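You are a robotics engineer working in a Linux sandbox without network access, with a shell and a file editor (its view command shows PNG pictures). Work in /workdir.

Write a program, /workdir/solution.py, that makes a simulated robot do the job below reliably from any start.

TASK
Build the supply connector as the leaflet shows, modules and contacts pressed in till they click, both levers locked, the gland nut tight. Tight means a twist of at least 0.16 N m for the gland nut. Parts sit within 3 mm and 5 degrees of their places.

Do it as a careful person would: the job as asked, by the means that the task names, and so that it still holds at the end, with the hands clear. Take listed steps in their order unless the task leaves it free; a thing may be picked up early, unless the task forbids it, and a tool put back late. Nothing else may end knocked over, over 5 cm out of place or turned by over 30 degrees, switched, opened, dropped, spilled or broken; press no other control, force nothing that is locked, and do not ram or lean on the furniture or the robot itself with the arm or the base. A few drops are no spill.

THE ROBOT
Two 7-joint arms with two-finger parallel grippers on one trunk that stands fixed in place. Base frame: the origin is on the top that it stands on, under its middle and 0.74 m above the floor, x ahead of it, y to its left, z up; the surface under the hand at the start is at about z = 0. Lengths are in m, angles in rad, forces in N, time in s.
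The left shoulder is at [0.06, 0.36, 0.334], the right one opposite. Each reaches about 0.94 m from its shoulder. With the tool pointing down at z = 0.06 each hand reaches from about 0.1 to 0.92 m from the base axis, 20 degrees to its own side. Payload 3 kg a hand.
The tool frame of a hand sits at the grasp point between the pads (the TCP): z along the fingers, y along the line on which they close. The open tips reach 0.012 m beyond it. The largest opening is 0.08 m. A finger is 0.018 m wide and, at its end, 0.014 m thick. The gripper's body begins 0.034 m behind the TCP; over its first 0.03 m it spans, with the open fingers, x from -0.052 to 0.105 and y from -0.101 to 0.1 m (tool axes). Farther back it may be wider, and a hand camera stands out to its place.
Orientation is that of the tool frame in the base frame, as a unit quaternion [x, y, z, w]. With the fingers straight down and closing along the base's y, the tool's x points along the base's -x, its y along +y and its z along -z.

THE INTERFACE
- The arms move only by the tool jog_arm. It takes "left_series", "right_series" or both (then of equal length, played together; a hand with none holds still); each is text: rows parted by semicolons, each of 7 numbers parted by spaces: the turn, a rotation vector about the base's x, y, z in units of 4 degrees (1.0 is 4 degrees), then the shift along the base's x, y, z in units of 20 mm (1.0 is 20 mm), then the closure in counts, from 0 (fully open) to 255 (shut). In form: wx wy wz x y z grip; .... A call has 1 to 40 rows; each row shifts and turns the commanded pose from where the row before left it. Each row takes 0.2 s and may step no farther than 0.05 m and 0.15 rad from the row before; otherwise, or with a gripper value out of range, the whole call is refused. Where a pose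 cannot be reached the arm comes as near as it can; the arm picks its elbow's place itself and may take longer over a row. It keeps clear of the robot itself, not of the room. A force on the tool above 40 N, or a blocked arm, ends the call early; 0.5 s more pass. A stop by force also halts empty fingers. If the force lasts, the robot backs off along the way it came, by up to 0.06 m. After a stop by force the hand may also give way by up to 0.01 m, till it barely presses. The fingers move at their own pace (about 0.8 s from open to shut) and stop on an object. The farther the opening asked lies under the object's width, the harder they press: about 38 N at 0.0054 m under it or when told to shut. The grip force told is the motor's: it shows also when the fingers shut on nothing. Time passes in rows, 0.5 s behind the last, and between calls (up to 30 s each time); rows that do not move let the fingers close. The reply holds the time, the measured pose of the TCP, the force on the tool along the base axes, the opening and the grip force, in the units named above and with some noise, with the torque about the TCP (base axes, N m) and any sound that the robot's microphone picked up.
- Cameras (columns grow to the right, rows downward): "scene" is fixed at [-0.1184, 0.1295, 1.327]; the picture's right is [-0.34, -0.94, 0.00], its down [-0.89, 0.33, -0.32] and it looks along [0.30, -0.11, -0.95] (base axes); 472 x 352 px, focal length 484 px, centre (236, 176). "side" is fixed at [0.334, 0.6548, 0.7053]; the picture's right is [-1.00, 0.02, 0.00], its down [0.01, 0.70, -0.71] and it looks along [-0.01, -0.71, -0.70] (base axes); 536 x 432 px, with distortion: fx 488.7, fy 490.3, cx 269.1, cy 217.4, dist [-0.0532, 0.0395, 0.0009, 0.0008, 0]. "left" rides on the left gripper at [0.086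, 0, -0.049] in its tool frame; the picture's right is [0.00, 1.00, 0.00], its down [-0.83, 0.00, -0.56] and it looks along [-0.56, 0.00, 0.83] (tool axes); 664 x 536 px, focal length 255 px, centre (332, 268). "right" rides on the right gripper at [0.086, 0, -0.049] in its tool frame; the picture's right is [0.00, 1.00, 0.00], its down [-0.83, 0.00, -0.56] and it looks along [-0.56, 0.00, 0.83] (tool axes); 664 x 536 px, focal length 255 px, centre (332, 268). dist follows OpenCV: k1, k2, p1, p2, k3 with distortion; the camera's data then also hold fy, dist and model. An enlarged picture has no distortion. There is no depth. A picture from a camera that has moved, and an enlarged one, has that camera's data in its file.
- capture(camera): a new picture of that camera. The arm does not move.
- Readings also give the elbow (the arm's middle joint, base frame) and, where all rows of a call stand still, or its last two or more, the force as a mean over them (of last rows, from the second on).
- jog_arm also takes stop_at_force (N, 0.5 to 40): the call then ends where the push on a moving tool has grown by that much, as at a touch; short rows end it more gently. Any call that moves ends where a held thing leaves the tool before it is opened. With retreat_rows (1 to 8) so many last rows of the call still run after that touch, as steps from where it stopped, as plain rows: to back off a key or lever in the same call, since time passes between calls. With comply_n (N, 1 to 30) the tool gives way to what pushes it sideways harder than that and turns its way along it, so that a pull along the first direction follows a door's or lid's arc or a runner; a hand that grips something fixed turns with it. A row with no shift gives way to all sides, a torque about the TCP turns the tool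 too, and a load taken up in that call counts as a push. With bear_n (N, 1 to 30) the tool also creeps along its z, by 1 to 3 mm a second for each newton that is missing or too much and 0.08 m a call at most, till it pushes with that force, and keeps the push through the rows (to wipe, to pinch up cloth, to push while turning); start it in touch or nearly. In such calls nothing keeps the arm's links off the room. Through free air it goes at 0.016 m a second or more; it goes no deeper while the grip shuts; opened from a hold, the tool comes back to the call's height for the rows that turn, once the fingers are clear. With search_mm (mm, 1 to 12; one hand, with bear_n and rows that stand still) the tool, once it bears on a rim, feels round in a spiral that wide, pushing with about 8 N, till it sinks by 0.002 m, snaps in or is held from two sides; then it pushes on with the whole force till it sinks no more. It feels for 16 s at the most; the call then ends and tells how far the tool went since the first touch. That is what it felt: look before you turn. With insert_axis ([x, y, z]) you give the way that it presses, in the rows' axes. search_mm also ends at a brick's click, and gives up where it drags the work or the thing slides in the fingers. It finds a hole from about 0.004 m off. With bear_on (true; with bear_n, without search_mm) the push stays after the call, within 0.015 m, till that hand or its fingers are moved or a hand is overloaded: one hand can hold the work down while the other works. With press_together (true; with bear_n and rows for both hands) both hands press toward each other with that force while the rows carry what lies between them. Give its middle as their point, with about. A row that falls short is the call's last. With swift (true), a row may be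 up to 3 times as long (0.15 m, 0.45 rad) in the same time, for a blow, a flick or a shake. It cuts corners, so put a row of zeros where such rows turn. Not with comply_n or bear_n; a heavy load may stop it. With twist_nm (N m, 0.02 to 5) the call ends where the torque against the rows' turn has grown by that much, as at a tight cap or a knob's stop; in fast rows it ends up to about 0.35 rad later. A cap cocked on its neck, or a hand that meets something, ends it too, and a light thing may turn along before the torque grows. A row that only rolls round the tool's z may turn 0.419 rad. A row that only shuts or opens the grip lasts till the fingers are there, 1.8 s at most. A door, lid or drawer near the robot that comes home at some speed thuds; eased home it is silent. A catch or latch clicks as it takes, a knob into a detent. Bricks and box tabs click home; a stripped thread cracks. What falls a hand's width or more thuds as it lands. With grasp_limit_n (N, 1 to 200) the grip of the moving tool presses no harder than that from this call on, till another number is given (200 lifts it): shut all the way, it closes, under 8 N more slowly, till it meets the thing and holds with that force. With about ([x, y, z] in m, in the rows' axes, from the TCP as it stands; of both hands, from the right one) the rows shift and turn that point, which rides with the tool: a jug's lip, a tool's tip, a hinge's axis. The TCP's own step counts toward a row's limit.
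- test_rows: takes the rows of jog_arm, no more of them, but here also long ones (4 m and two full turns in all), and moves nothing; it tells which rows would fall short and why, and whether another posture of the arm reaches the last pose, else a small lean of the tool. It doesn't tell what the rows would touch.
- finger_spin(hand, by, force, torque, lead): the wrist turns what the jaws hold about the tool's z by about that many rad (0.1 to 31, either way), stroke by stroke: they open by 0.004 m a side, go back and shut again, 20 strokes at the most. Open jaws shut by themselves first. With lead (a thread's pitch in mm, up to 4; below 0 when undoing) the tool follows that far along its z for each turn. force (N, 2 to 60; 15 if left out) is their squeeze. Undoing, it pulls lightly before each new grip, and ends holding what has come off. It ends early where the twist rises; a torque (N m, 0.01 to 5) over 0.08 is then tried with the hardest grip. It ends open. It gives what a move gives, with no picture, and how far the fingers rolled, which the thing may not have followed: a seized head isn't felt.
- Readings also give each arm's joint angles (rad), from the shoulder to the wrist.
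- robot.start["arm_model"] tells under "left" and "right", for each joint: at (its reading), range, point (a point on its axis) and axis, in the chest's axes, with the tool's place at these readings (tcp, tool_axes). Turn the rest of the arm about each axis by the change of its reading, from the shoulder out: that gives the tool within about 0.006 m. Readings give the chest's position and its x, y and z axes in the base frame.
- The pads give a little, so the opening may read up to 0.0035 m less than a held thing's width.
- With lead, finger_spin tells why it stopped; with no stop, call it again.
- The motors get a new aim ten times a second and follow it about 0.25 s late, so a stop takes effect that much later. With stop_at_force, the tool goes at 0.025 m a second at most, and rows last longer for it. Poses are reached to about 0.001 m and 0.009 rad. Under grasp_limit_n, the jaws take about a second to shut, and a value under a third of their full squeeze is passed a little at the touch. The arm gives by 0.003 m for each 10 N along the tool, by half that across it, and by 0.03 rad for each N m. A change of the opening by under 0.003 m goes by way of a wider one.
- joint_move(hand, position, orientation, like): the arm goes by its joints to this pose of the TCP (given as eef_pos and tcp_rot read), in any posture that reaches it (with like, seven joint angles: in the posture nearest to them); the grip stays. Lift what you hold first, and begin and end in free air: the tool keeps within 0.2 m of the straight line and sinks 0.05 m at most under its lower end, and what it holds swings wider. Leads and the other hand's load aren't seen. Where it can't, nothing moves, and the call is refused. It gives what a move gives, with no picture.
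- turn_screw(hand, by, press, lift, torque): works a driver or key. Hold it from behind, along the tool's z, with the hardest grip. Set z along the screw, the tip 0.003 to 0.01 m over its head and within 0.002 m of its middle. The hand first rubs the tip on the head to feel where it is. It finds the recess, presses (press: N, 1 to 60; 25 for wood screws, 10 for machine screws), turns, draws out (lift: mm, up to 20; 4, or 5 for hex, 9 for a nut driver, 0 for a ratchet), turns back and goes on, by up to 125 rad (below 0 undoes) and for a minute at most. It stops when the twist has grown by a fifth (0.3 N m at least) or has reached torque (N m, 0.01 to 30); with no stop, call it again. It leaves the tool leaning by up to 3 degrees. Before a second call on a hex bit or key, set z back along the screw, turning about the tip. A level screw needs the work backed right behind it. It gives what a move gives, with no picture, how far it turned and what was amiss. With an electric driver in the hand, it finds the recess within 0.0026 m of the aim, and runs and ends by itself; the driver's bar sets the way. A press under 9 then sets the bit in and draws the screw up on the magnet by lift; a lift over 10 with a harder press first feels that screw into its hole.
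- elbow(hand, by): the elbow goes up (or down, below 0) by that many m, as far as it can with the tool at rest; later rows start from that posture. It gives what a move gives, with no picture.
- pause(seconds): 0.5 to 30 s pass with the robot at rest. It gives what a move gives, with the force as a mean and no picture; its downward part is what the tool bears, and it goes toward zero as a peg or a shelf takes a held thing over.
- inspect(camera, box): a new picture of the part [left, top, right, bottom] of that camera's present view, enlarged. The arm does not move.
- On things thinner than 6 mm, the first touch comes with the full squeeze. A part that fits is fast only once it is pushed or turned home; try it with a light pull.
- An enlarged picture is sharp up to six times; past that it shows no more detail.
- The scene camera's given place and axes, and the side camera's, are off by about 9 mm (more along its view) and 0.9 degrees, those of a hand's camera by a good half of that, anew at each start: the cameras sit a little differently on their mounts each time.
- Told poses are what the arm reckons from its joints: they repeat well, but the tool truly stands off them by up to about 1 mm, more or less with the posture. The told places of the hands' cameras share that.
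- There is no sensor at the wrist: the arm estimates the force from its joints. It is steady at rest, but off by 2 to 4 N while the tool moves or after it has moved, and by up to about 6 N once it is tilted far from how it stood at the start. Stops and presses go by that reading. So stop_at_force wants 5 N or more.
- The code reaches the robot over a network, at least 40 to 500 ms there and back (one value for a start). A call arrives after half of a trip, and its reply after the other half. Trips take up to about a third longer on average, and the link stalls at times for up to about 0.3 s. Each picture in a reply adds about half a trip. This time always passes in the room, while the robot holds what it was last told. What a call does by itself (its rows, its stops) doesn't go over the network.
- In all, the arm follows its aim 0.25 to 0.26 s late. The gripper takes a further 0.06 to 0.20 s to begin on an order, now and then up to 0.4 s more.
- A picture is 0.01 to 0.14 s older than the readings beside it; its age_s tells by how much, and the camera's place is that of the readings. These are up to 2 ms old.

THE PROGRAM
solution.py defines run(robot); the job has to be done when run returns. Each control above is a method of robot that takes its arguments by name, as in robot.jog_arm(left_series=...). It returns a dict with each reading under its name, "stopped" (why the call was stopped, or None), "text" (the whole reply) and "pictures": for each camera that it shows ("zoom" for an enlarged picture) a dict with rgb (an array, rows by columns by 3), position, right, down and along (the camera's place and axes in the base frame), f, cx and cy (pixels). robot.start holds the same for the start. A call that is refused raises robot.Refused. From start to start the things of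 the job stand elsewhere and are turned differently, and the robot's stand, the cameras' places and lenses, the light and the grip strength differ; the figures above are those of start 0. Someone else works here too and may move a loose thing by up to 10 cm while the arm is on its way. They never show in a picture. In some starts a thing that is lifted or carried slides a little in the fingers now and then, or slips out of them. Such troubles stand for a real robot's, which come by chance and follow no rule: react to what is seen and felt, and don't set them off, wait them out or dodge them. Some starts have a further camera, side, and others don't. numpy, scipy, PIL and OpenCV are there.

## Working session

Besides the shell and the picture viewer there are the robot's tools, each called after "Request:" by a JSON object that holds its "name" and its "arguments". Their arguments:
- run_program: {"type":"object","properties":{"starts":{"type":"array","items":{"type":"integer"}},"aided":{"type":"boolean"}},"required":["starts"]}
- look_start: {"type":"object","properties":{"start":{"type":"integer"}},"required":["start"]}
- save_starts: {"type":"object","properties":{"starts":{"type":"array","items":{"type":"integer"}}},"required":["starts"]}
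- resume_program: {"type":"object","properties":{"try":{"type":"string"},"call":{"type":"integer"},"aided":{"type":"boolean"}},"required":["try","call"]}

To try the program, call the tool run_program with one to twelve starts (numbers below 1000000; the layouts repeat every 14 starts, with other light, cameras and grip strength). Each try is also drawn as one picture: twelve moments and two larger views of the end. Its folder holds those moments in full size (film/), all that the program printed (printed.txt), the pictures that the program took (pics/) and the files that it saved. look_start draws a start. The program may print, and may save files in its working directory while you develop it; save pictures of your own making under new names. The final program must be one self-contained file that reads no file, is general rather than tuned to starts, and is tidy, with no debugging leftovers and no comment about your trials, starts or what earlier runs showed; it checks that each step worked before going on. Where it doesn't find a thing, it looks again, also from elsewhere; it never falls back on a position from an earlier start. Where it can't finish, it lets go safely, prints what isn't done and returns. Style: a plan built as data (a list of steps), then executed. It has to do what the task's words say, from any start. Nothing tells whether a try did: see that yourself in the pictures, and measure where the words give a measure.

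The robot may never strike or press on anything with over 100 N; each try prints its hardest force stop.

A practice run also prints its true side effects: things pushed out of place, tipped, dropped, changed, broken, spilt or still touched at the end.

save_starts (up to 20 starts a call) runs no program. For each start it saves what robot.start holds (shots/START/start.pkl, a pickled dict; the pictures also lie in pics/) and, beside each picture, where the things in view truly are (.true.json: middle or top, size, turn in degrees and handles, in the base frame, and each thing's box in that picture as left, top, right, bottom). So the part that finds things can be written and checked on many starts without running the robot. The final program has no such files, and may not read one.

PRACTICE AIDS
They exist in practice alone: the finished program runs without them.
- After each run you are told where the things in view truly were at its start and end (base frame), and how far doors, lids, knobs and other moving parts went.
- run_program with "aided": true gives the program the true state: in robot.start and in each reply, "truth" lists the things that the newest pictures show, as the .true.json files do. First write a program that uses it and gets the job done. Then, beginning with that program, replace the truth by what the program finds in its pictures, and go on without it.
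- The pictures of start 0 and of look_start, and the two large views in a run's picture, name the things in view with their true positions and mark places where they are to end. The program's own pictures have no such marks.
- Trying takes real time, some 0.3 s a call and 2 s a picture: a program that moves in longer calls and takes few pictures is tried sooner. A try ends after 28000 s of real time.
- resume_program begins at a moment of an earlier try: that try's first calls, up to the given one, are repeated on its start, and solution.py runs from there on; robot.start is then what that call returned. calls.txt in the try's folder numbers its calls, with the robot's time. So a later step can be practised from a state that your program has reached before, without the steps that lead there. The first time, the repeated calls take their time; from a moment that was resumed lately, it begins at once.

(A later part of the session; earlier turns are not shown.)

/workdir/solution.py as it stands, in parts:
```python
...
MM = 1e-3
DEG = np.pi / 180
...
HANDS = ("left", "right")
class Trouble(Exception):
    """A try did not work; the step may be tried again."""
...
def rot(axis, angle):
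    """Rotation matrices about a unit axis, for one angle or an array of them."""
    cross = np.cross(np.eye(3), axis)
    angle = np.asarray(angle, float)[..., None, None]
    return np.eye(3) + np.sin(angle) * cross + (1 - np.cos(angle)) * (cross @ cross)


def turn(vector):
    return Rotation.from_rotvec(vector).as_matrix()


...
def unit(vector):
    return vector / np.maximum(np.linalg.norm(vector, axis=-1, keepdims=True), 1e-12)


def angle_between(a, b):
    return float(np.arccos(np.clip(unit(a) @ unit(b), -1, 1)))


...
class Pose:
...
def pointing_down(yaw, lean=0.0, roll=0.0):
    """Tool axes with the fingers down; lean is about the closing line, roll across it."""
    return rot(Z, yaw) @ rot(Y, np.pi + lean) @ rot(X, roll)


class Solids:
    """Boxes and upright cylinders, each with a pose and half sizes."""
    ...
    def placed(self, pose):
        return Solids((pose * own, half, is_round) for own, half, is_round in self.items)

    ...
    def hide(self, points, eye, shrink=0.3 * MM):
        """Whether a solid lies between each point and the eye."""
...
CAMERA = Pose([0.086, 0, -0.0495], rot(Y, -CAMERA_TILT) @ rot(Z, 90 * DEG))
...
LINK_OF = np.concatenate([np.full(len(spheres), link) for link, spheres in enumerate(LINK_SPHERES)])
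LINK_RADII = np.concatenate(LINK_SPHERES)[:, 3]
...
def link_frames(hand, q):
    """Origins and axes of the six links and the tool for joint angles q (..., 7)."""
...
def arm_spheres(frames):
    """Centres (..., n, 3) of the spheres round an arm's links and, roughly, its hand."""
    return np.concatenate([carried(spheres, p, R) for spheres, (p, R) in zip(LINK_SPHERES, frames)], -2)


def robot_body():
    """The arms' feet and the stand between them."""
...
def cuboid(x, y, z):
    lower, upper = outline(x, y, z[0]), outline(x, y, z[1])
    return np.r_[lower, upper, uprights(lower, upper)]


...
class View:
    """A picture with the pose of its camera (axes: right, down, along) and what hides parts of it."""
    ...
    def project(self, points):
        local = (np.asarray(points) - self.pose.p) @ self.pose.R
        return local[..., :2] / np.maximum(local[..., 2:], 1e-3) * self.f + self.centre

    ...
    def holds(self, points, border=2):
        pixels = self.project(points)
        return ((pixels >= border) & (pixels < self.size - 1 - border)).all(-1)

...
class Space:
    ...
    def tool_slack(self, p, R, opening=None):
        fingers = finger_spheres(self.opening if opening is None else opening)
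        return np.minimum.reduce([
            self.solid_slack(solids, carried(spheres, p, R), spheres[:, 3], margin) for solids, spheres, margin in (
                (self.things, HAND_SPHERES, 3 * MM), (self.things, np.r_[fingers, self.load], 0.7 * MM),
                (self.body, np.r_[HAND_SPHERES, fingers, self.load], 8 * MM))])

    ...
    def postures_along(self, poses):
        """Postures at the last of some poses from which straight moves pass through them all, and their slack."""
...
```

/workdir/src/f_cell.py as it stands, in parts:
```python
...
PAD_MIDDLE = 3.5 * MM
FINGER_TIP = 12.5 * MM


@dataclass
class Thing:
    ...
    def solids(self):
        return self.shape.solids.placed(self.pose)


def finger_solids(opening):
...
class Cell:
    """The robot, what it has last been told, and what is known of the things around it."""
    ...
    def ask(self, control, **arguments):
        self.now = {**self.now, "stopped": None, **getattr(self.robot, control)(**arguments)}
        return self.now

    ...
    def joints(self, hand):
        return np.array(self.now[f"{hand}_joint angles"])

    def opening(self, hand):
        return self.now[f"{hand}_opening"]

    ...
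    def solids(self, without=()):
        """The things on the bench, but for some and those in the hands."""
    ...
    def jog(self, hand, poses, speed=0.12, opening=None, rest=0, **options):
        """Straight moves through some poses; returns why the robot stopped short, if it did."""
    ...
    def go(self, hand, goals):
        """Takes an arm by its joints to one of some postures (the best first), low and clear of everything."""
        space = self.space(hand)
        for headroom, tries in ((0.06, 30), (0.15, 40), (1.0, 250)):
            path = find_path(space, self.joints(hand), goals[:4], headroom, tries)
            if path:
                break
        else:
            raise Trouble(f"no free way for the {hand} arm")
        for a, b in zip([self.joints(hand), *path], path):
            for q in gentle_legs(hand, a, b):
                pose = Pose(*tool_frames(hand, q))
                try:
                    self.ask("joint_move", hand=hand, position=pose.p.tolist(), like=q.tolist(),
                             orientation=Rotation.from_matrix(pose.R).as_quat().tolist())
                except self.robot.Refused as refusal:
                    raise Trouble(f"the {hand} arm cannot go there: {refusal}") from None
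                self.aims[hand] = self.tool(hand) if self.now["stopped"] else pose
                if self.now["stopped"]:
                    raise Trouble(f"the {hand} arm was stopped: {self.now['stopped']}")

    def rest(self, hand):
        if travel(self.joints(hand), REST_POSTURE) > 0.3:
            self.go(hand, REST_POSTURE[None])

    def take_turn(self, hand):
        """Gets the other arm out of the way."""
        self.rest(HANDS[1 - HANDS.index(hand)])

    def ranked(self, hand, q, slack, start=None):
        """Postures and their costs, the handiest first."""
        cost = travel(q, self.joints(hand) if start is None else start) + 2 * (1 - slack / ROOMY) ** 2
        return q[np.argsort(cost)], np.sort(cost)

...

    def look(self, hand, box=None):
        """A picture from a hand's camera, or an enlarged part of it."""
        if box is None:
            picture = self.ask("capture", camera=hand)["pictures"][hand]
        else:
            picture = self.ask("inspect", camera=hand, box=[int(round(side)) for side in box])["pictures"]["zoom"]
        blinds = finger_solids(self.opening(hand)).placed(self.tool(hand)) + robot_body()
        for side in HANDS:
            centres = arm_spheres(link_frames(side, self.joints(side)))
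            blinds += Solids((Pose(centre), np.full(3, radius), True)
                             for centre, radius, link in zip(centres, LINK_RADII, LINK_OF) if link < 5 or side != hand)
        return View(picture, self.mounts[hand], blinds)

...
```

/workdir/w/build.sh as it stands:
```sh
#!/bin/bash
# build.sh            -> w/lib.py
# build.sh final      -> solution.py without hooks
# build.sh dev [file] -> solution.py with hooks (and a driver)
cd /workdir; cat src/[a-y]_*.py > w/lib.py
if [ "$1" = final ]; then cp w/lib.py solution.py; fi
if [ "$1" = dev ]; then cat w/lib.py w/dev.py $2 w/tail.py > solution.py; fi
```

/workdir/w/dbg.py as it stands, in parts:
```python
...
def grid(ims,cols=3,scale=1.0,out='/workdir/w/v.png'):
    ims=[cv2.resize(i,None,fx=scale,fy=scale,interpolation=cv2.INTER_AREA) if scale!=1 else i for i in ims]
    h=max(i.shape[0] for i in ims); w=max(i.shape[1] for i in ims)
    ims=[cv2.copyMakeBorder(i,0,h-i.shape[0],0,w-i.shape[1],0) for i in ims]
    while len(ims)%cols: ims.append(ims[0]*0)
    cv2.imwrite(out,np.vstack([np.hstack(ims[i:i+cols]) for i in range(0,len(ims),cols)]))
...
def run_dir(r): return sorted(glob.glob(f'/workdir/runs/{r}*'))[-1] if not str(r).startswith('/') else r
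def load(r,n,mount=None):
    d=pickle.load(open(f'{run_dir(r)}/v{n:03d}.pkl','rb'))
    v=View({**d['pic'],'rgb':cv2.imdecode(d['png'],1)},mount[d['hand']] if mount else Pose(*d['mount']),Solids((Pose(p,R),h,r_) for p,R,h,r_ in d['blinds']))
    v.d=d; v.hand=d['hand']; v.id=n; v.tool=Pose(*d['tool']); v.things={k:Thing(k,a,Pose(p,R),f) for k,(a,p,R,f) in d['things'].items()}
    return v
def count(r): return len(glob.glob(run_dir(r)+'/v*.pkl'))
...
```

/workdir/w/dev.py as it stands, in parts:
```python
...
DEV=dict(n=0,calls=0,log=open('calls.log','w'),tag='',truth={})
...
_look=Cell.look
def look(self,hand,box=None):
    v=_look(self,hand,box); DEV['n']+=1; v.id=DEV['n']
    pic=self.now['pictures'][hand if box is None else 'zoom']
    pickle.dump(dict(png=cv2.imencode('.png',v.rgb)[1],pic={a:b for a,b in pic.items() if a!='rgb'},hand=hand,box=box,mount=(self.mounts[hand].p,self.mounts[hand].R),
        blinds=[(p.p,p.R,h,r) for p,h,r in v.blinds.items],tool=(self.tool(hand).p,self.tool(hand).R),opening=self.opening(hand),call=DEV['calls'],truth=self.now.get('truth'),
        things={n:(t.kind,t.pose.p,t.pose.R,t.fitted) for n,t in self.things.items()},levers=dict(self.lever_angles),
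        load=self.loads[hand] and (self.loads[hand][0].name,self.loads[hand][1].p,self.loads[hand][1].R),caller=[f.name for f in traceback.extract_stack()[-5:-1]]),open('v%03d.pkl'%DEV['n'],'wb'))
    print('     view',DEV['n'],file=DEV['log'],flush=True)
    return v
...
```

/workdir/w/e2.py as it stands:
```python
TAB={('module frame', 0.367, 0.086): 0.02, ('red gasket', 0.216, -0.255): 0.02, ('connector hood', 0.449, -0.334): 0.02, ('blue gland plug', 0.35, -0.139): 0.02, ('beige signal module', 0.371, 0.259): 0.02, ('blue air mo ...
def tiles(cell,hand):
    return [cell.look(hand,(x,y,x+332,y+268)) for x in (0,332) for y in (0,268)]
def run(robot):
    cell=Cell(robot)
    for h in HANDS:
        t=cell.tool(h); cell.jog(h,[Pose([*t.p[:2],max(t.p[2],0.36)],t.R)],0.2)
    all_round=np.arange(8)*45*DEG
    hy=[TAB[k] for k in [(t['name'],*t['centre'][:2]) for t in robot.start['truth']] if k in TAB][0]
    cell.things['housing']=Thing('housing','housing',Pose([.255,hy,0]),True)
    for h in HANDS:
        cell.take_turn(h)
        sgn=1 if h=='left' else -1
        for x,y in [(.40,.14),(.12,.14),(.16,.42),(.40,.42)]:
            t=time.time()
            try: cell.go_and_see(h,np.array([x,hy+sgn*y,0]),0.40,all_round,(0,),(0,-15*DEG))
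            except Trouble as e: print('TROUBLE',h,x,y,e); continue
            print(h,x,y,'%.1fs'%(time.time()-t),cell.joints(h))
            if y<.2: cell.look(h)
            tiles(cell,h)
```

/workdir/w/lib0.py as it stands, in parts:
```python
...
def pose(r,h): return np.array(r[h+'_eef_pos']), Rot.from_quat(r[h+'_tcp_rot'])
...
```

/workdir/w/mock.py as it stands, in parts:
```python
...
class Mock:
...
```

View /workdir/w/v.png

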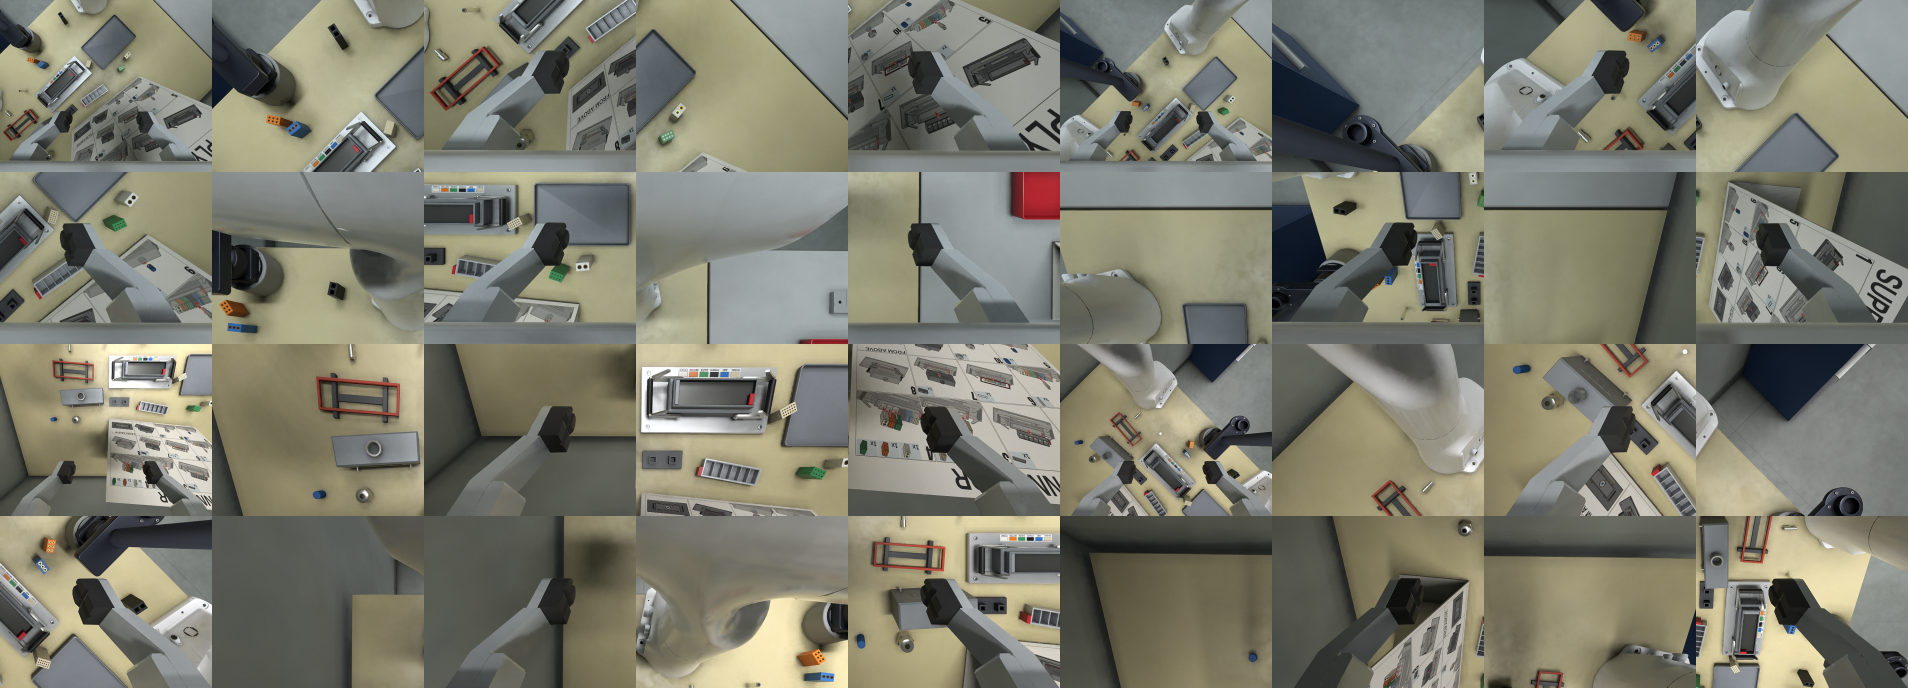

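```bash
cd /workdir; python - <<'E'
s=open('src/f_cell.py').read()
a=s.index('    def look(self'); 
s=s[:a]+'''    def blinds(self, hand):
        """The parts of the robot that may stand in a camera's way."""
        blinds = finger_solids(self.opening(hand)).placed(self.tool(hand)) + robot_body()
        for side in HANDS:
            centres = arm_spheres(link_frames(side, self.joints(side)))
            blinds += Solids((Pose(centre), np.full(3, radius), True)
                             for centre, radius, link in zip(centres, LINK_RADII, LINK_OF) if link < 5 or side != hand)
        return blinds

    def lens(self, hand):
        """The whole view of a hand's camera as it stands, to reckon with; its picture is not a new one."""
        camera = self.tool(hand) * CAMERA
        place = dict(zip(("right", "down", "along"), camera.R.T), position=camera.p)
        return View({**self.robot.start["pictures"][hand], **place}, self.mounts[hand], self.blinds(hand))

    def look(self, hand, points=None):
        """A new picture from a hand's camera, enlarged so that some points fill it."""
        lens = self.lens(hand)
        if points is None:
            return View(self.ask("capture", camera=hand)["pictures"][hand], self.mounts[hand], lens.blinds)
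        pixels = np.clip(lens.project(np.reshape(points, (-1, 3))), 0, lens.size)
        half = lens.size / 2 * np.clip((np.ptp(pixels, axis=0) / lens.size).max(), 1 / 6, 1)
        middle = np.clip((pixels.min(0) + pixels.max(0)) / 2, half, lens.size - half)
        box = [int(round(side)) for side in (*(middle - half), *(middle + half))]
        return View(self.ask("inspect", camera=hand, box=box)["pictures"]["zoom"], self.mounts[hand], lens.blinds)

    def go_and_see(self, hand, point, eyes, yaws=np.arange(-120, 121, 40) * DEG):
        """Puts a camera at the handiest of some places, looking past the fingers at a point."""
        self.take_turn(hand)
        space, best = self.space(hand), None
        screens = self.solids() + robot_body()
        for eye in eyes:
            if screens.hide((point + unit(eye - point) * 0.035)[None], eye)[0]:
                continue
            for yaw in yaws:
                sight = pointing_down(yaw) @ CLEAR_SIGHT
                R = turn(unit(np.cross(sight, point - eye)) * angle_between(sight, point - eye)) @ pointing_down(yaw)
                tool = Pose(eye - R @ CAMERA.p, R)
                if space.tool_slack(tool.p, tool.R) > 0.012:
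                    q, cost = self.ranked(hand, *space.postures_along([tool]))
                    if len(q) and (best is None or cost[0] < best[0]):
                        best = cost[0], q
        if best is None:
            raise Trouble(f"the {hand} camera cannot get there")
        self.go(hand, best[1])


def eyes_round(point, distance, bearings, slants):
    """Places at a distance from a point, at some bearings and slanting from the vertical (in degrees)."""
    return [point + rot(Z, bearing * DEG) @ rot(Y, slant * DEG) @ Z * distance for bearing in bearings for slant in slants]
'''
s=s.replace("FINGER_TIP = 12.5 * MM\n","FINGER_TIP = 12.5 * MM\nCLEAR_SIGHT = rot(Y, -16 * DEG) @ Z     # from the camera through the part of its picture that the fingers leave free\n")
open('src/f_cell.py','w').write(s)
s=open('w/dev.py').read()
s=s.replace("def look(self,hand,box=None):","def look(self,hand,box=None):").replace("hand=hand,box=box,","hand=hand,")
open('w/dev.py','w').write(s)
s=open('w/e2.py').read()
s=s[:s.index('def tiles')]+'''
def run(robot):
    cell=Cell(robot)
    for h in HANDS:
        t=cell.tool(h); cell.jog(h,[Pose([*t.p[:2],max(t.p[2],0.36)],t.R)],0.2)
    hy=[TAB[k] for k in [(t['name'],*t['centre'][:2]) for t in robot.start['truth']] if k in TAB][0]
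    cell.rest('left')
    p=np.array([.27,0,0]); cell.go_and_see('left',p,eyes_round(p,.45,(0,45,90),(10,20)),(0,20*DEG)); cell.look('left')
    H=Pose([.255,hy,0]); cell.things['housing']=Thing('housing','housing',H,True)
    corners=H(cuboid(62,137,(0,50)))
    for h in HANDS:
        sgn=1 if h=='left' else -1
        for yaw in (-70,0,70):
            p=H([0,0,.03]); cell.go_and_see(h,p,eyes_round(p,.21,np.arange(-20,21,20)+180+yaw,(20,30)),np.array([-15,0,15])*DEG+yaw*DEG); cell.look(h,corners)
        for y,bear in [(.14,180),(.14,0),(.42,0),(.42,180)]:
            p=H([0,sgn*y,0]); t=time.time()
            try: cell.go_and_see(h,p,eyes_round(p,.42,(bear-20,bear,bear+20),(15,23)),np.array([-20,0,20])*DEG)
            except Trouble as e: print('TROUBLE',h,y,e); continue
            lens=cell.lens(h)
            for cx in (-145,145):
                for cy in (-435,-145,145,435):
                    pts=H(np.array([[cx+a,cy+b,z] for a in np.linspace(-150,150,7) for b in np.linspace(-150,150,7) for z in (0,40)])*MM)
                    ok=lens.holds(pts)&~lens.blinds.hide(pts,lens.pose.p)&(unit(lens.pose.p-pts)[:,2]>np.cos(52*DEG))
                    if ok.mean()>.5: print(h,y,bear,cx,cy,ok.mean().round(2)); cell.look(h,pts[ok])
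'''
open('w/e2.py','w').write(s)
E
w/build.sh dev w/e2.py; cd /tmp/m; PYTHONPATH=$PYTHONPATH:/workdir/w python - <<'E'
import solution, mock, time
for k in range(14):
    m=mock.Mock(k); t=time.time(); n=solution.DEV['n']; solution.run(m); print(k,round(m.t),round(time.time()-t,1),solution.DEV['n']-n,end='; ')
E
grep TROUBLE calls.log; grep -v -e view -e t= calls.log | head -40 | tr '\n' ';'
```

```text
0 49 1.8 44; 1 75 1.7 44; 2 53 1.6 45; 3 74 1.6 44; 4 73 1.6 44; 5 75 1.4 44; 6 74 1.4 44; 7 52 1.4 45; 8 54 1.4 44; 9 54 1.4 44; 10 50 1.3 44; 11 54 1.4 45; 12 53 1.4 45; 13 54 1.4 44; left 0.14 180 -145 -145 0.64;left 0.14 180 -145 145 0.64;left 0.14 180 145 -145 0.84;left 0.14 180 145 145 1.0;left 0.14 180 145 435 0.72;left 0.14 0 -145 -145 0.53;left 0.14 0 -145 145 0.77;left 0.14 0 -145 435 0.62;left 0.14 0 145 -145 0.93;left 0.14 0 145 145 0.99;left 0.14 0 145 435 0.8;left 0.42 0 -145 145 0.63;left 0.42 0 -145 435 0.64;left 0.42 0 145 145 0.93;left 0.42 0 145 435 0.99;left 0.42 180 -145 435 0.6;left 0.42 180 145 145 0.77;left 0.42 180 145 435 1.0;right 0.14 180 -145 -145 0.66;right 0.14 180 -145 145 0.67;right 0.14 180 145 -435 0.72;right 0.14 180 145 -145 1.0;right 0.14 180 145 145 0.84;right 0.14 0 -145 -435 0.64;right 0.14 0 -145 -145 0.82;right 0.14 0 -145 145 0.53;right 0.14 0 145 -435 0.8;right 0.14 0 145 -145 0.99;right 0.14 0 145 145 0.93;right 0.42 0 -145 -435 0.64;right 0.42 0 -145 -145 0.68;right 0.42 0 145 -435 0.99;right 0.42 0 145 -145 0.93;right 0.42 180 -145 -435 0.56;right 0.42 180 -145 -145 0.57;right 0.42 180 145 -435 1.0;right 0.42 180 145 -145 0.77;END;left 0.14 180 -145 -145 0.59;left 0.14 180 -145 145 0.67;
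```

Request:
{"name": "run_program", "arguments": {"starts": [29], "aided": true}}

```text
start 29: the program ran to its end; ended at 72 s after 78 calls; force stops 0; side effects: none; picture: runs/016_start29/film.png
truly, at the start (base frame, m): module frame middle [0.379, -0.127, 0.009], turned -77.0 degrees; red gasket middle [0.218, -0.478, 0.013], turned -78.0 degrees; connector hood middle [0.386, -0.585, 0.04], turned 124.0 degrees; blue gland plug middle [0.214, -0.61, 0.012], turned 105.0 degrees; beige signal module middle [0.385, 0.045, 0.018], turned 37.0 degrees; blue air module middle [0.391, 0.192, 0.018], turned -156.0 degrees; black power module middle [0.051, 0.169, 0.018], turned 45.0 degrees; green data module middle [0.114, -0.032, 0.018], turned 116.0 degrees; orange motor module middle [0.46, -0.124, 0.018], turned 27.0 degrees; white coax module middle [0.444, 0.019, 0.018], turned -96.0 degrees; power contact middle [0.157, -0.156, 0.017], turned -80.0 degrees; power contact middle [0.183, -0.356, 0.017], turned 63.0 degrees; gland nut middle [0.222, -0.71, 0.013], turned 2.0 degrees; connector leaflet middle [0.607, -0.157, 0.133], turned -89.0 degrees; gasket rest middle [0.218, -0.478, 0.005], turned -78.0 degrees; left locking lever middle [0.255, -0.077, 0.027], turned to 48.0 degrees (shut 0.0, open 48.0)
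truly, at the end (base frame, m): module frame middle [0.379, -0.127, 0.009], turned -77.0 degrees; red gasket middle [0.218, -0.478, 0.013], turned -78.0 degrees; connector hood middle [0.386, -0.585, 0.04], turned 124.0 degrees; blue gland plug middle [0.214, -0.61, 0.012], turned 105.0 degrees; beige signal module middle [0.385, 0.045, 0.018], turned 37.0 degrees; blue air module middle [0.391, 0.192, 0.018], turned -156.0 degrees; black power module middle [0.051, 0.169, 0.018], turned 45.0 degrees; green data module middle [0.114, -0.032, 0.018], turned 116.0 degrees; orange motor module middle [0.46, -0.124, 0.018], turned 27.0 degrees; white coax module middle [0.444, 0.019, 0.018], turned -96.0 degrees; power contact middle [0.157, -0.156, 0.017], turned -80.0 degrees; power contact middle [0.183, -0.356, 0.017], turned 63.0 degrees; gland nut middle [0.222, -0.71, 0.013], turned 2.0 degrees; gasket rest middle [0.218, -0.478, 0.005], turned -78.0 degrees
truly, parts that move: left locking lever turns from 0 (shut) to 48 (open) degrees: 48 at the start, 48 to 48 on the way, 48 at the end; right locking lever turns from 0 (shut) to 48 (open) degrees: 48 at the start, 48 to 48 on the way, 48 at the end
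```

```bash
cd /workdir; rm -rf runs/015*; d=$(ls -d runs/* | tail -1); grep -e joint_move -e TROUB -e END -e EXC $d/calls.log | cut -c1-170 | tail -32; cd w; python - <<'E'
from dbg import *
r=run_dir('016'); n=count(r); print(n)
grid([load(r,i).rgb[...,::-1] for i in range(1,n+1)],9,0.32)
E
```

```text
4 t=6.4 joint_move left {} p [536.1 359.2 846.4] F [-2.1, 1.0, 2.2] open 79.9 g 0.1 q [0.0, -0.449, 0.0, 1.602, 0.0, 0.995, -0.003] 
5 t=8.0 joint_move right {} p [ 388.  -632.   609.2] F [-0.8, -0.5, -1.3] open 79.9 g 0.0 q [-0.33, -0.681, -0.243, 2.14, -0.197, 1.168, -0.433] 
6 t=9.8 joint_move right {} p [ 535.  -359.4  847.5] F [0.3, -1.1, -2.2] open 79.9 g 0.1 q [-0.009, -0.449, 0.007, 1.597, 0.002, 1.004, 0.003] 
7 t=11.1 joint_move left {} p [544.2 159.4 578.5] F [-1.0, 2.5, 1.9] open 79.9 g 0.0 q [0.017, -0.318, 0.284, 1.876, 0.202, 1.22, 0.216] 
8 t=13.0 joint_move left {} p [385.9  44.7 364.9] F [0.4, 1.5, -0.3] open 79.9 g 0.1 q [0.03, -0.185, 0.565, 2.138, 0.412, 1.464, 0.431] 
10 t=14.3 joint_move left {} p [303.6  -2.8 302.4] F [0.1, 0.6, 1.4] open 79.9 g 0.1 q [0.124, -0.056, 0.688, 2.18, 0.389, 1.47, 0.62] 
11 t=16.4 joint_move left {} p [ 292.4 -161.3  179.5] F [1.3, 2.6, 0.7] open 79.9 g 0.0 q [0.305, 0.325, 0.808, 2.278, 0.08, 0.459, -0.045] 
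13 t=19.3 joint_move left {} p [ 276.6 -163.5  182.9] F [-1.5, 1.2, 1.2] open 79.9 g 0.0 q [0.468, 0.288, 0.705, 2.238, -0.332, 0.583, 1.379] 
15 t=21.8 joint_move left {} p [ 263.4 -160.5  182. ] F [0.3, 1.6, 0.9] open 79.9 g 0.0 q [0.478, 0.276, 0.721, 2.248, -0.382, 0.609, 0.239] 
16 t=24.1 joint_move left {} p [ 251.8 -157.7  180.9] F [-0.1, 2.0, 1.7] open 79.9 g 0.1 q [0.492, 0.265, 0.733, 2.258, -0.445, 0.635, -0.895] 
17 t=26.3 joint_move left {} p [ 240.7 -153.8  180.6] F [-1.0, -0.4, 1.6] open 79.9 g 0.0 q [0.471, 0.262, 0.782, 2.269, -0.515, 0.667, -2.018] 
18 t=28.6 joint_move left {} p [ 230.4 -150.6  180.2] F [1.6, 0.9, 1.7] open 79.9 g 0.0 q [0.487, 0.253, 0.794, 2.276, -0.569, 0.7, -3.154] 
20 t=30.9 joint_move left {} p [ 253.4 -125.9  223.4] F [-1.6, 0.3, 1.0] open 79.9 g 0.0 q [0.532, 0.101, 0.714, 2.276, -0.375, 0.824, -2.189] 
21 t=32.9 joint_move left {} p [ 260.1 -102.   267.6] F [-0.4, 0.9, 2.3] open 79.9 g 0.0 q [0.532, -0.031, 0.681, 2.267, -0.202, 0.962, -1.21] 
22 t=35.0 joint_move left {} p [250.2 -80.1 311.6] F [0.4, 0.5, 1.8] open 79.9 g 0.1 q [0.489, -0.178, 0.691, 2.267, -0.014, 1.089, -0.239] 
23 t=37.0 joint_move left {} p [227.5 -62.6 353.7] F [-1.3, 0.5, 0.6] open 79.9 g 0.0 q [0.452, -0.325, 0.693, 2.262, 0.178, 1.222, 0.717] 
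29 t=39.1 joint_move left {} p [402.9  13.7 319.2] F [0.0, 1.8, 0.7] open 79.9 g 0.0 q [0.204, 0.009, 0.419, 2.089, 0.447, 1.389, 0.815] 
36 t=41.4 joint_move left {} p [407.4 210.8 320.8] F [1.8, 1.0, 0.0] open 79.9 g 0.1 q [0.178, -0.169, 0.164, 2.25, 0.122, 1.585, 0.326] 
41 t=44.0 joint_move left {} p [233.7 186.6 350.9] F [0.9, 0.7, 1.1] open 79.9 g 0.0 q [0.496, -0.977, 0.298, 2.766, 0.122, 1.456, 0.33] 
46 t=46.9 joint_move left {} p [420.6 185.9 595.4] F [-0.4, 2.4, 1.4] open 79.9 g 0.0 q [0.248, -0.714, 0.15, 2.182, 0.059, 1.23, 0.162] 
47 t=48.6 joint_move left {} p [534.8 360.3 846.9] F [-2.0, -0.6, 2.1] open 79.9 g 0.0 q [0.01, -0.449, -0.007, 1.595, -0.007, 1.007, 0.002] 
48 t=50.7 joint_move right {} p [466.9 -96.9 728.9] F [-1.1, -0.6, 0.7] open 79.9 g 0.0 q [0.344, -0.661, 0.168, 2.239, -0.278, 0.297, 0.93] 
49 t=52.5 joint_move right {} p [335.3 -45.9 555.1] F [-0.4, -1.1, 0.2] open 79.9 g 0.0 q [0.084, -1.045, 0.703, 2.904, 0.002, -0.415, 1.51] 
50 t=54.2 joint_move right {} p [389.4 -75.  326.3] F [-1.5, -1.4, 0.4] open 79.9 g 0.0 q [0.079, -0.693, 0.796, 2.836, 0.312, 0.272, 1.377] 
51 t=55.9 joint_move right {} p [ 292.3 -161.4  179.3] F [-0.9, 0.4, -0.9] open 79.9 g 0.1 q [-0.024, -0.424, 0.841, 2.789, 0.244, 0.967, 1.597] 
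53 t=58.8 joint_move right {} p [ 274.  -146.3  179.9] F [-1.1, -1.1, 0.0] open 79.9 g 0.0 q [-0.077, -0.784, 1.129, 2.901, 0.703, 0.908, 0.143] 
55 t=61.6 joint_move right {} p [ 293.5 -173.4  179.8] F [-1.5, -0.4, -0.4] open 79.9 g 0.0 q [-0.401, -0.904, 1.134, 2.89, 1.08, 1.194, -1.194] 
57 t=63.8 joint_move right {} p [ 234.1 -266.5  350.6] F [-0.5, -0.4, -1.0] open 79.9 g 0.0 q [-0.042, -1.335, 0.489, 2.861, 0.302, 1.616, -0.22] 
63 t=66.9 joint_move right {} p [ 402.4 -325.3  323.3] F [-1.7, -0.8, -1.4] open 79.9 g 0.0 q [-0.073, -0.283, 0.148, 2.356, 0.056, 1.576, -0.354] 
69 t=69.6 joint_move right {} p [ 403.3 -545.5  319.4] F [-1.3, -1.4, -2.5] open 79.9 g 0.0 q [-0.127, -0.209, -0.192, 2.311, -0.36, 1.489, -0.545] 
74 t=71.9 joint_move right {} p [ 237.  -630.   353.5] F [1.1, -2.0, -2.3] open 79.9 g 0.0 q [-0.459, -0.759, -0.463, 2.613, -0.283, 1.332, -0.737] 
END
44
```

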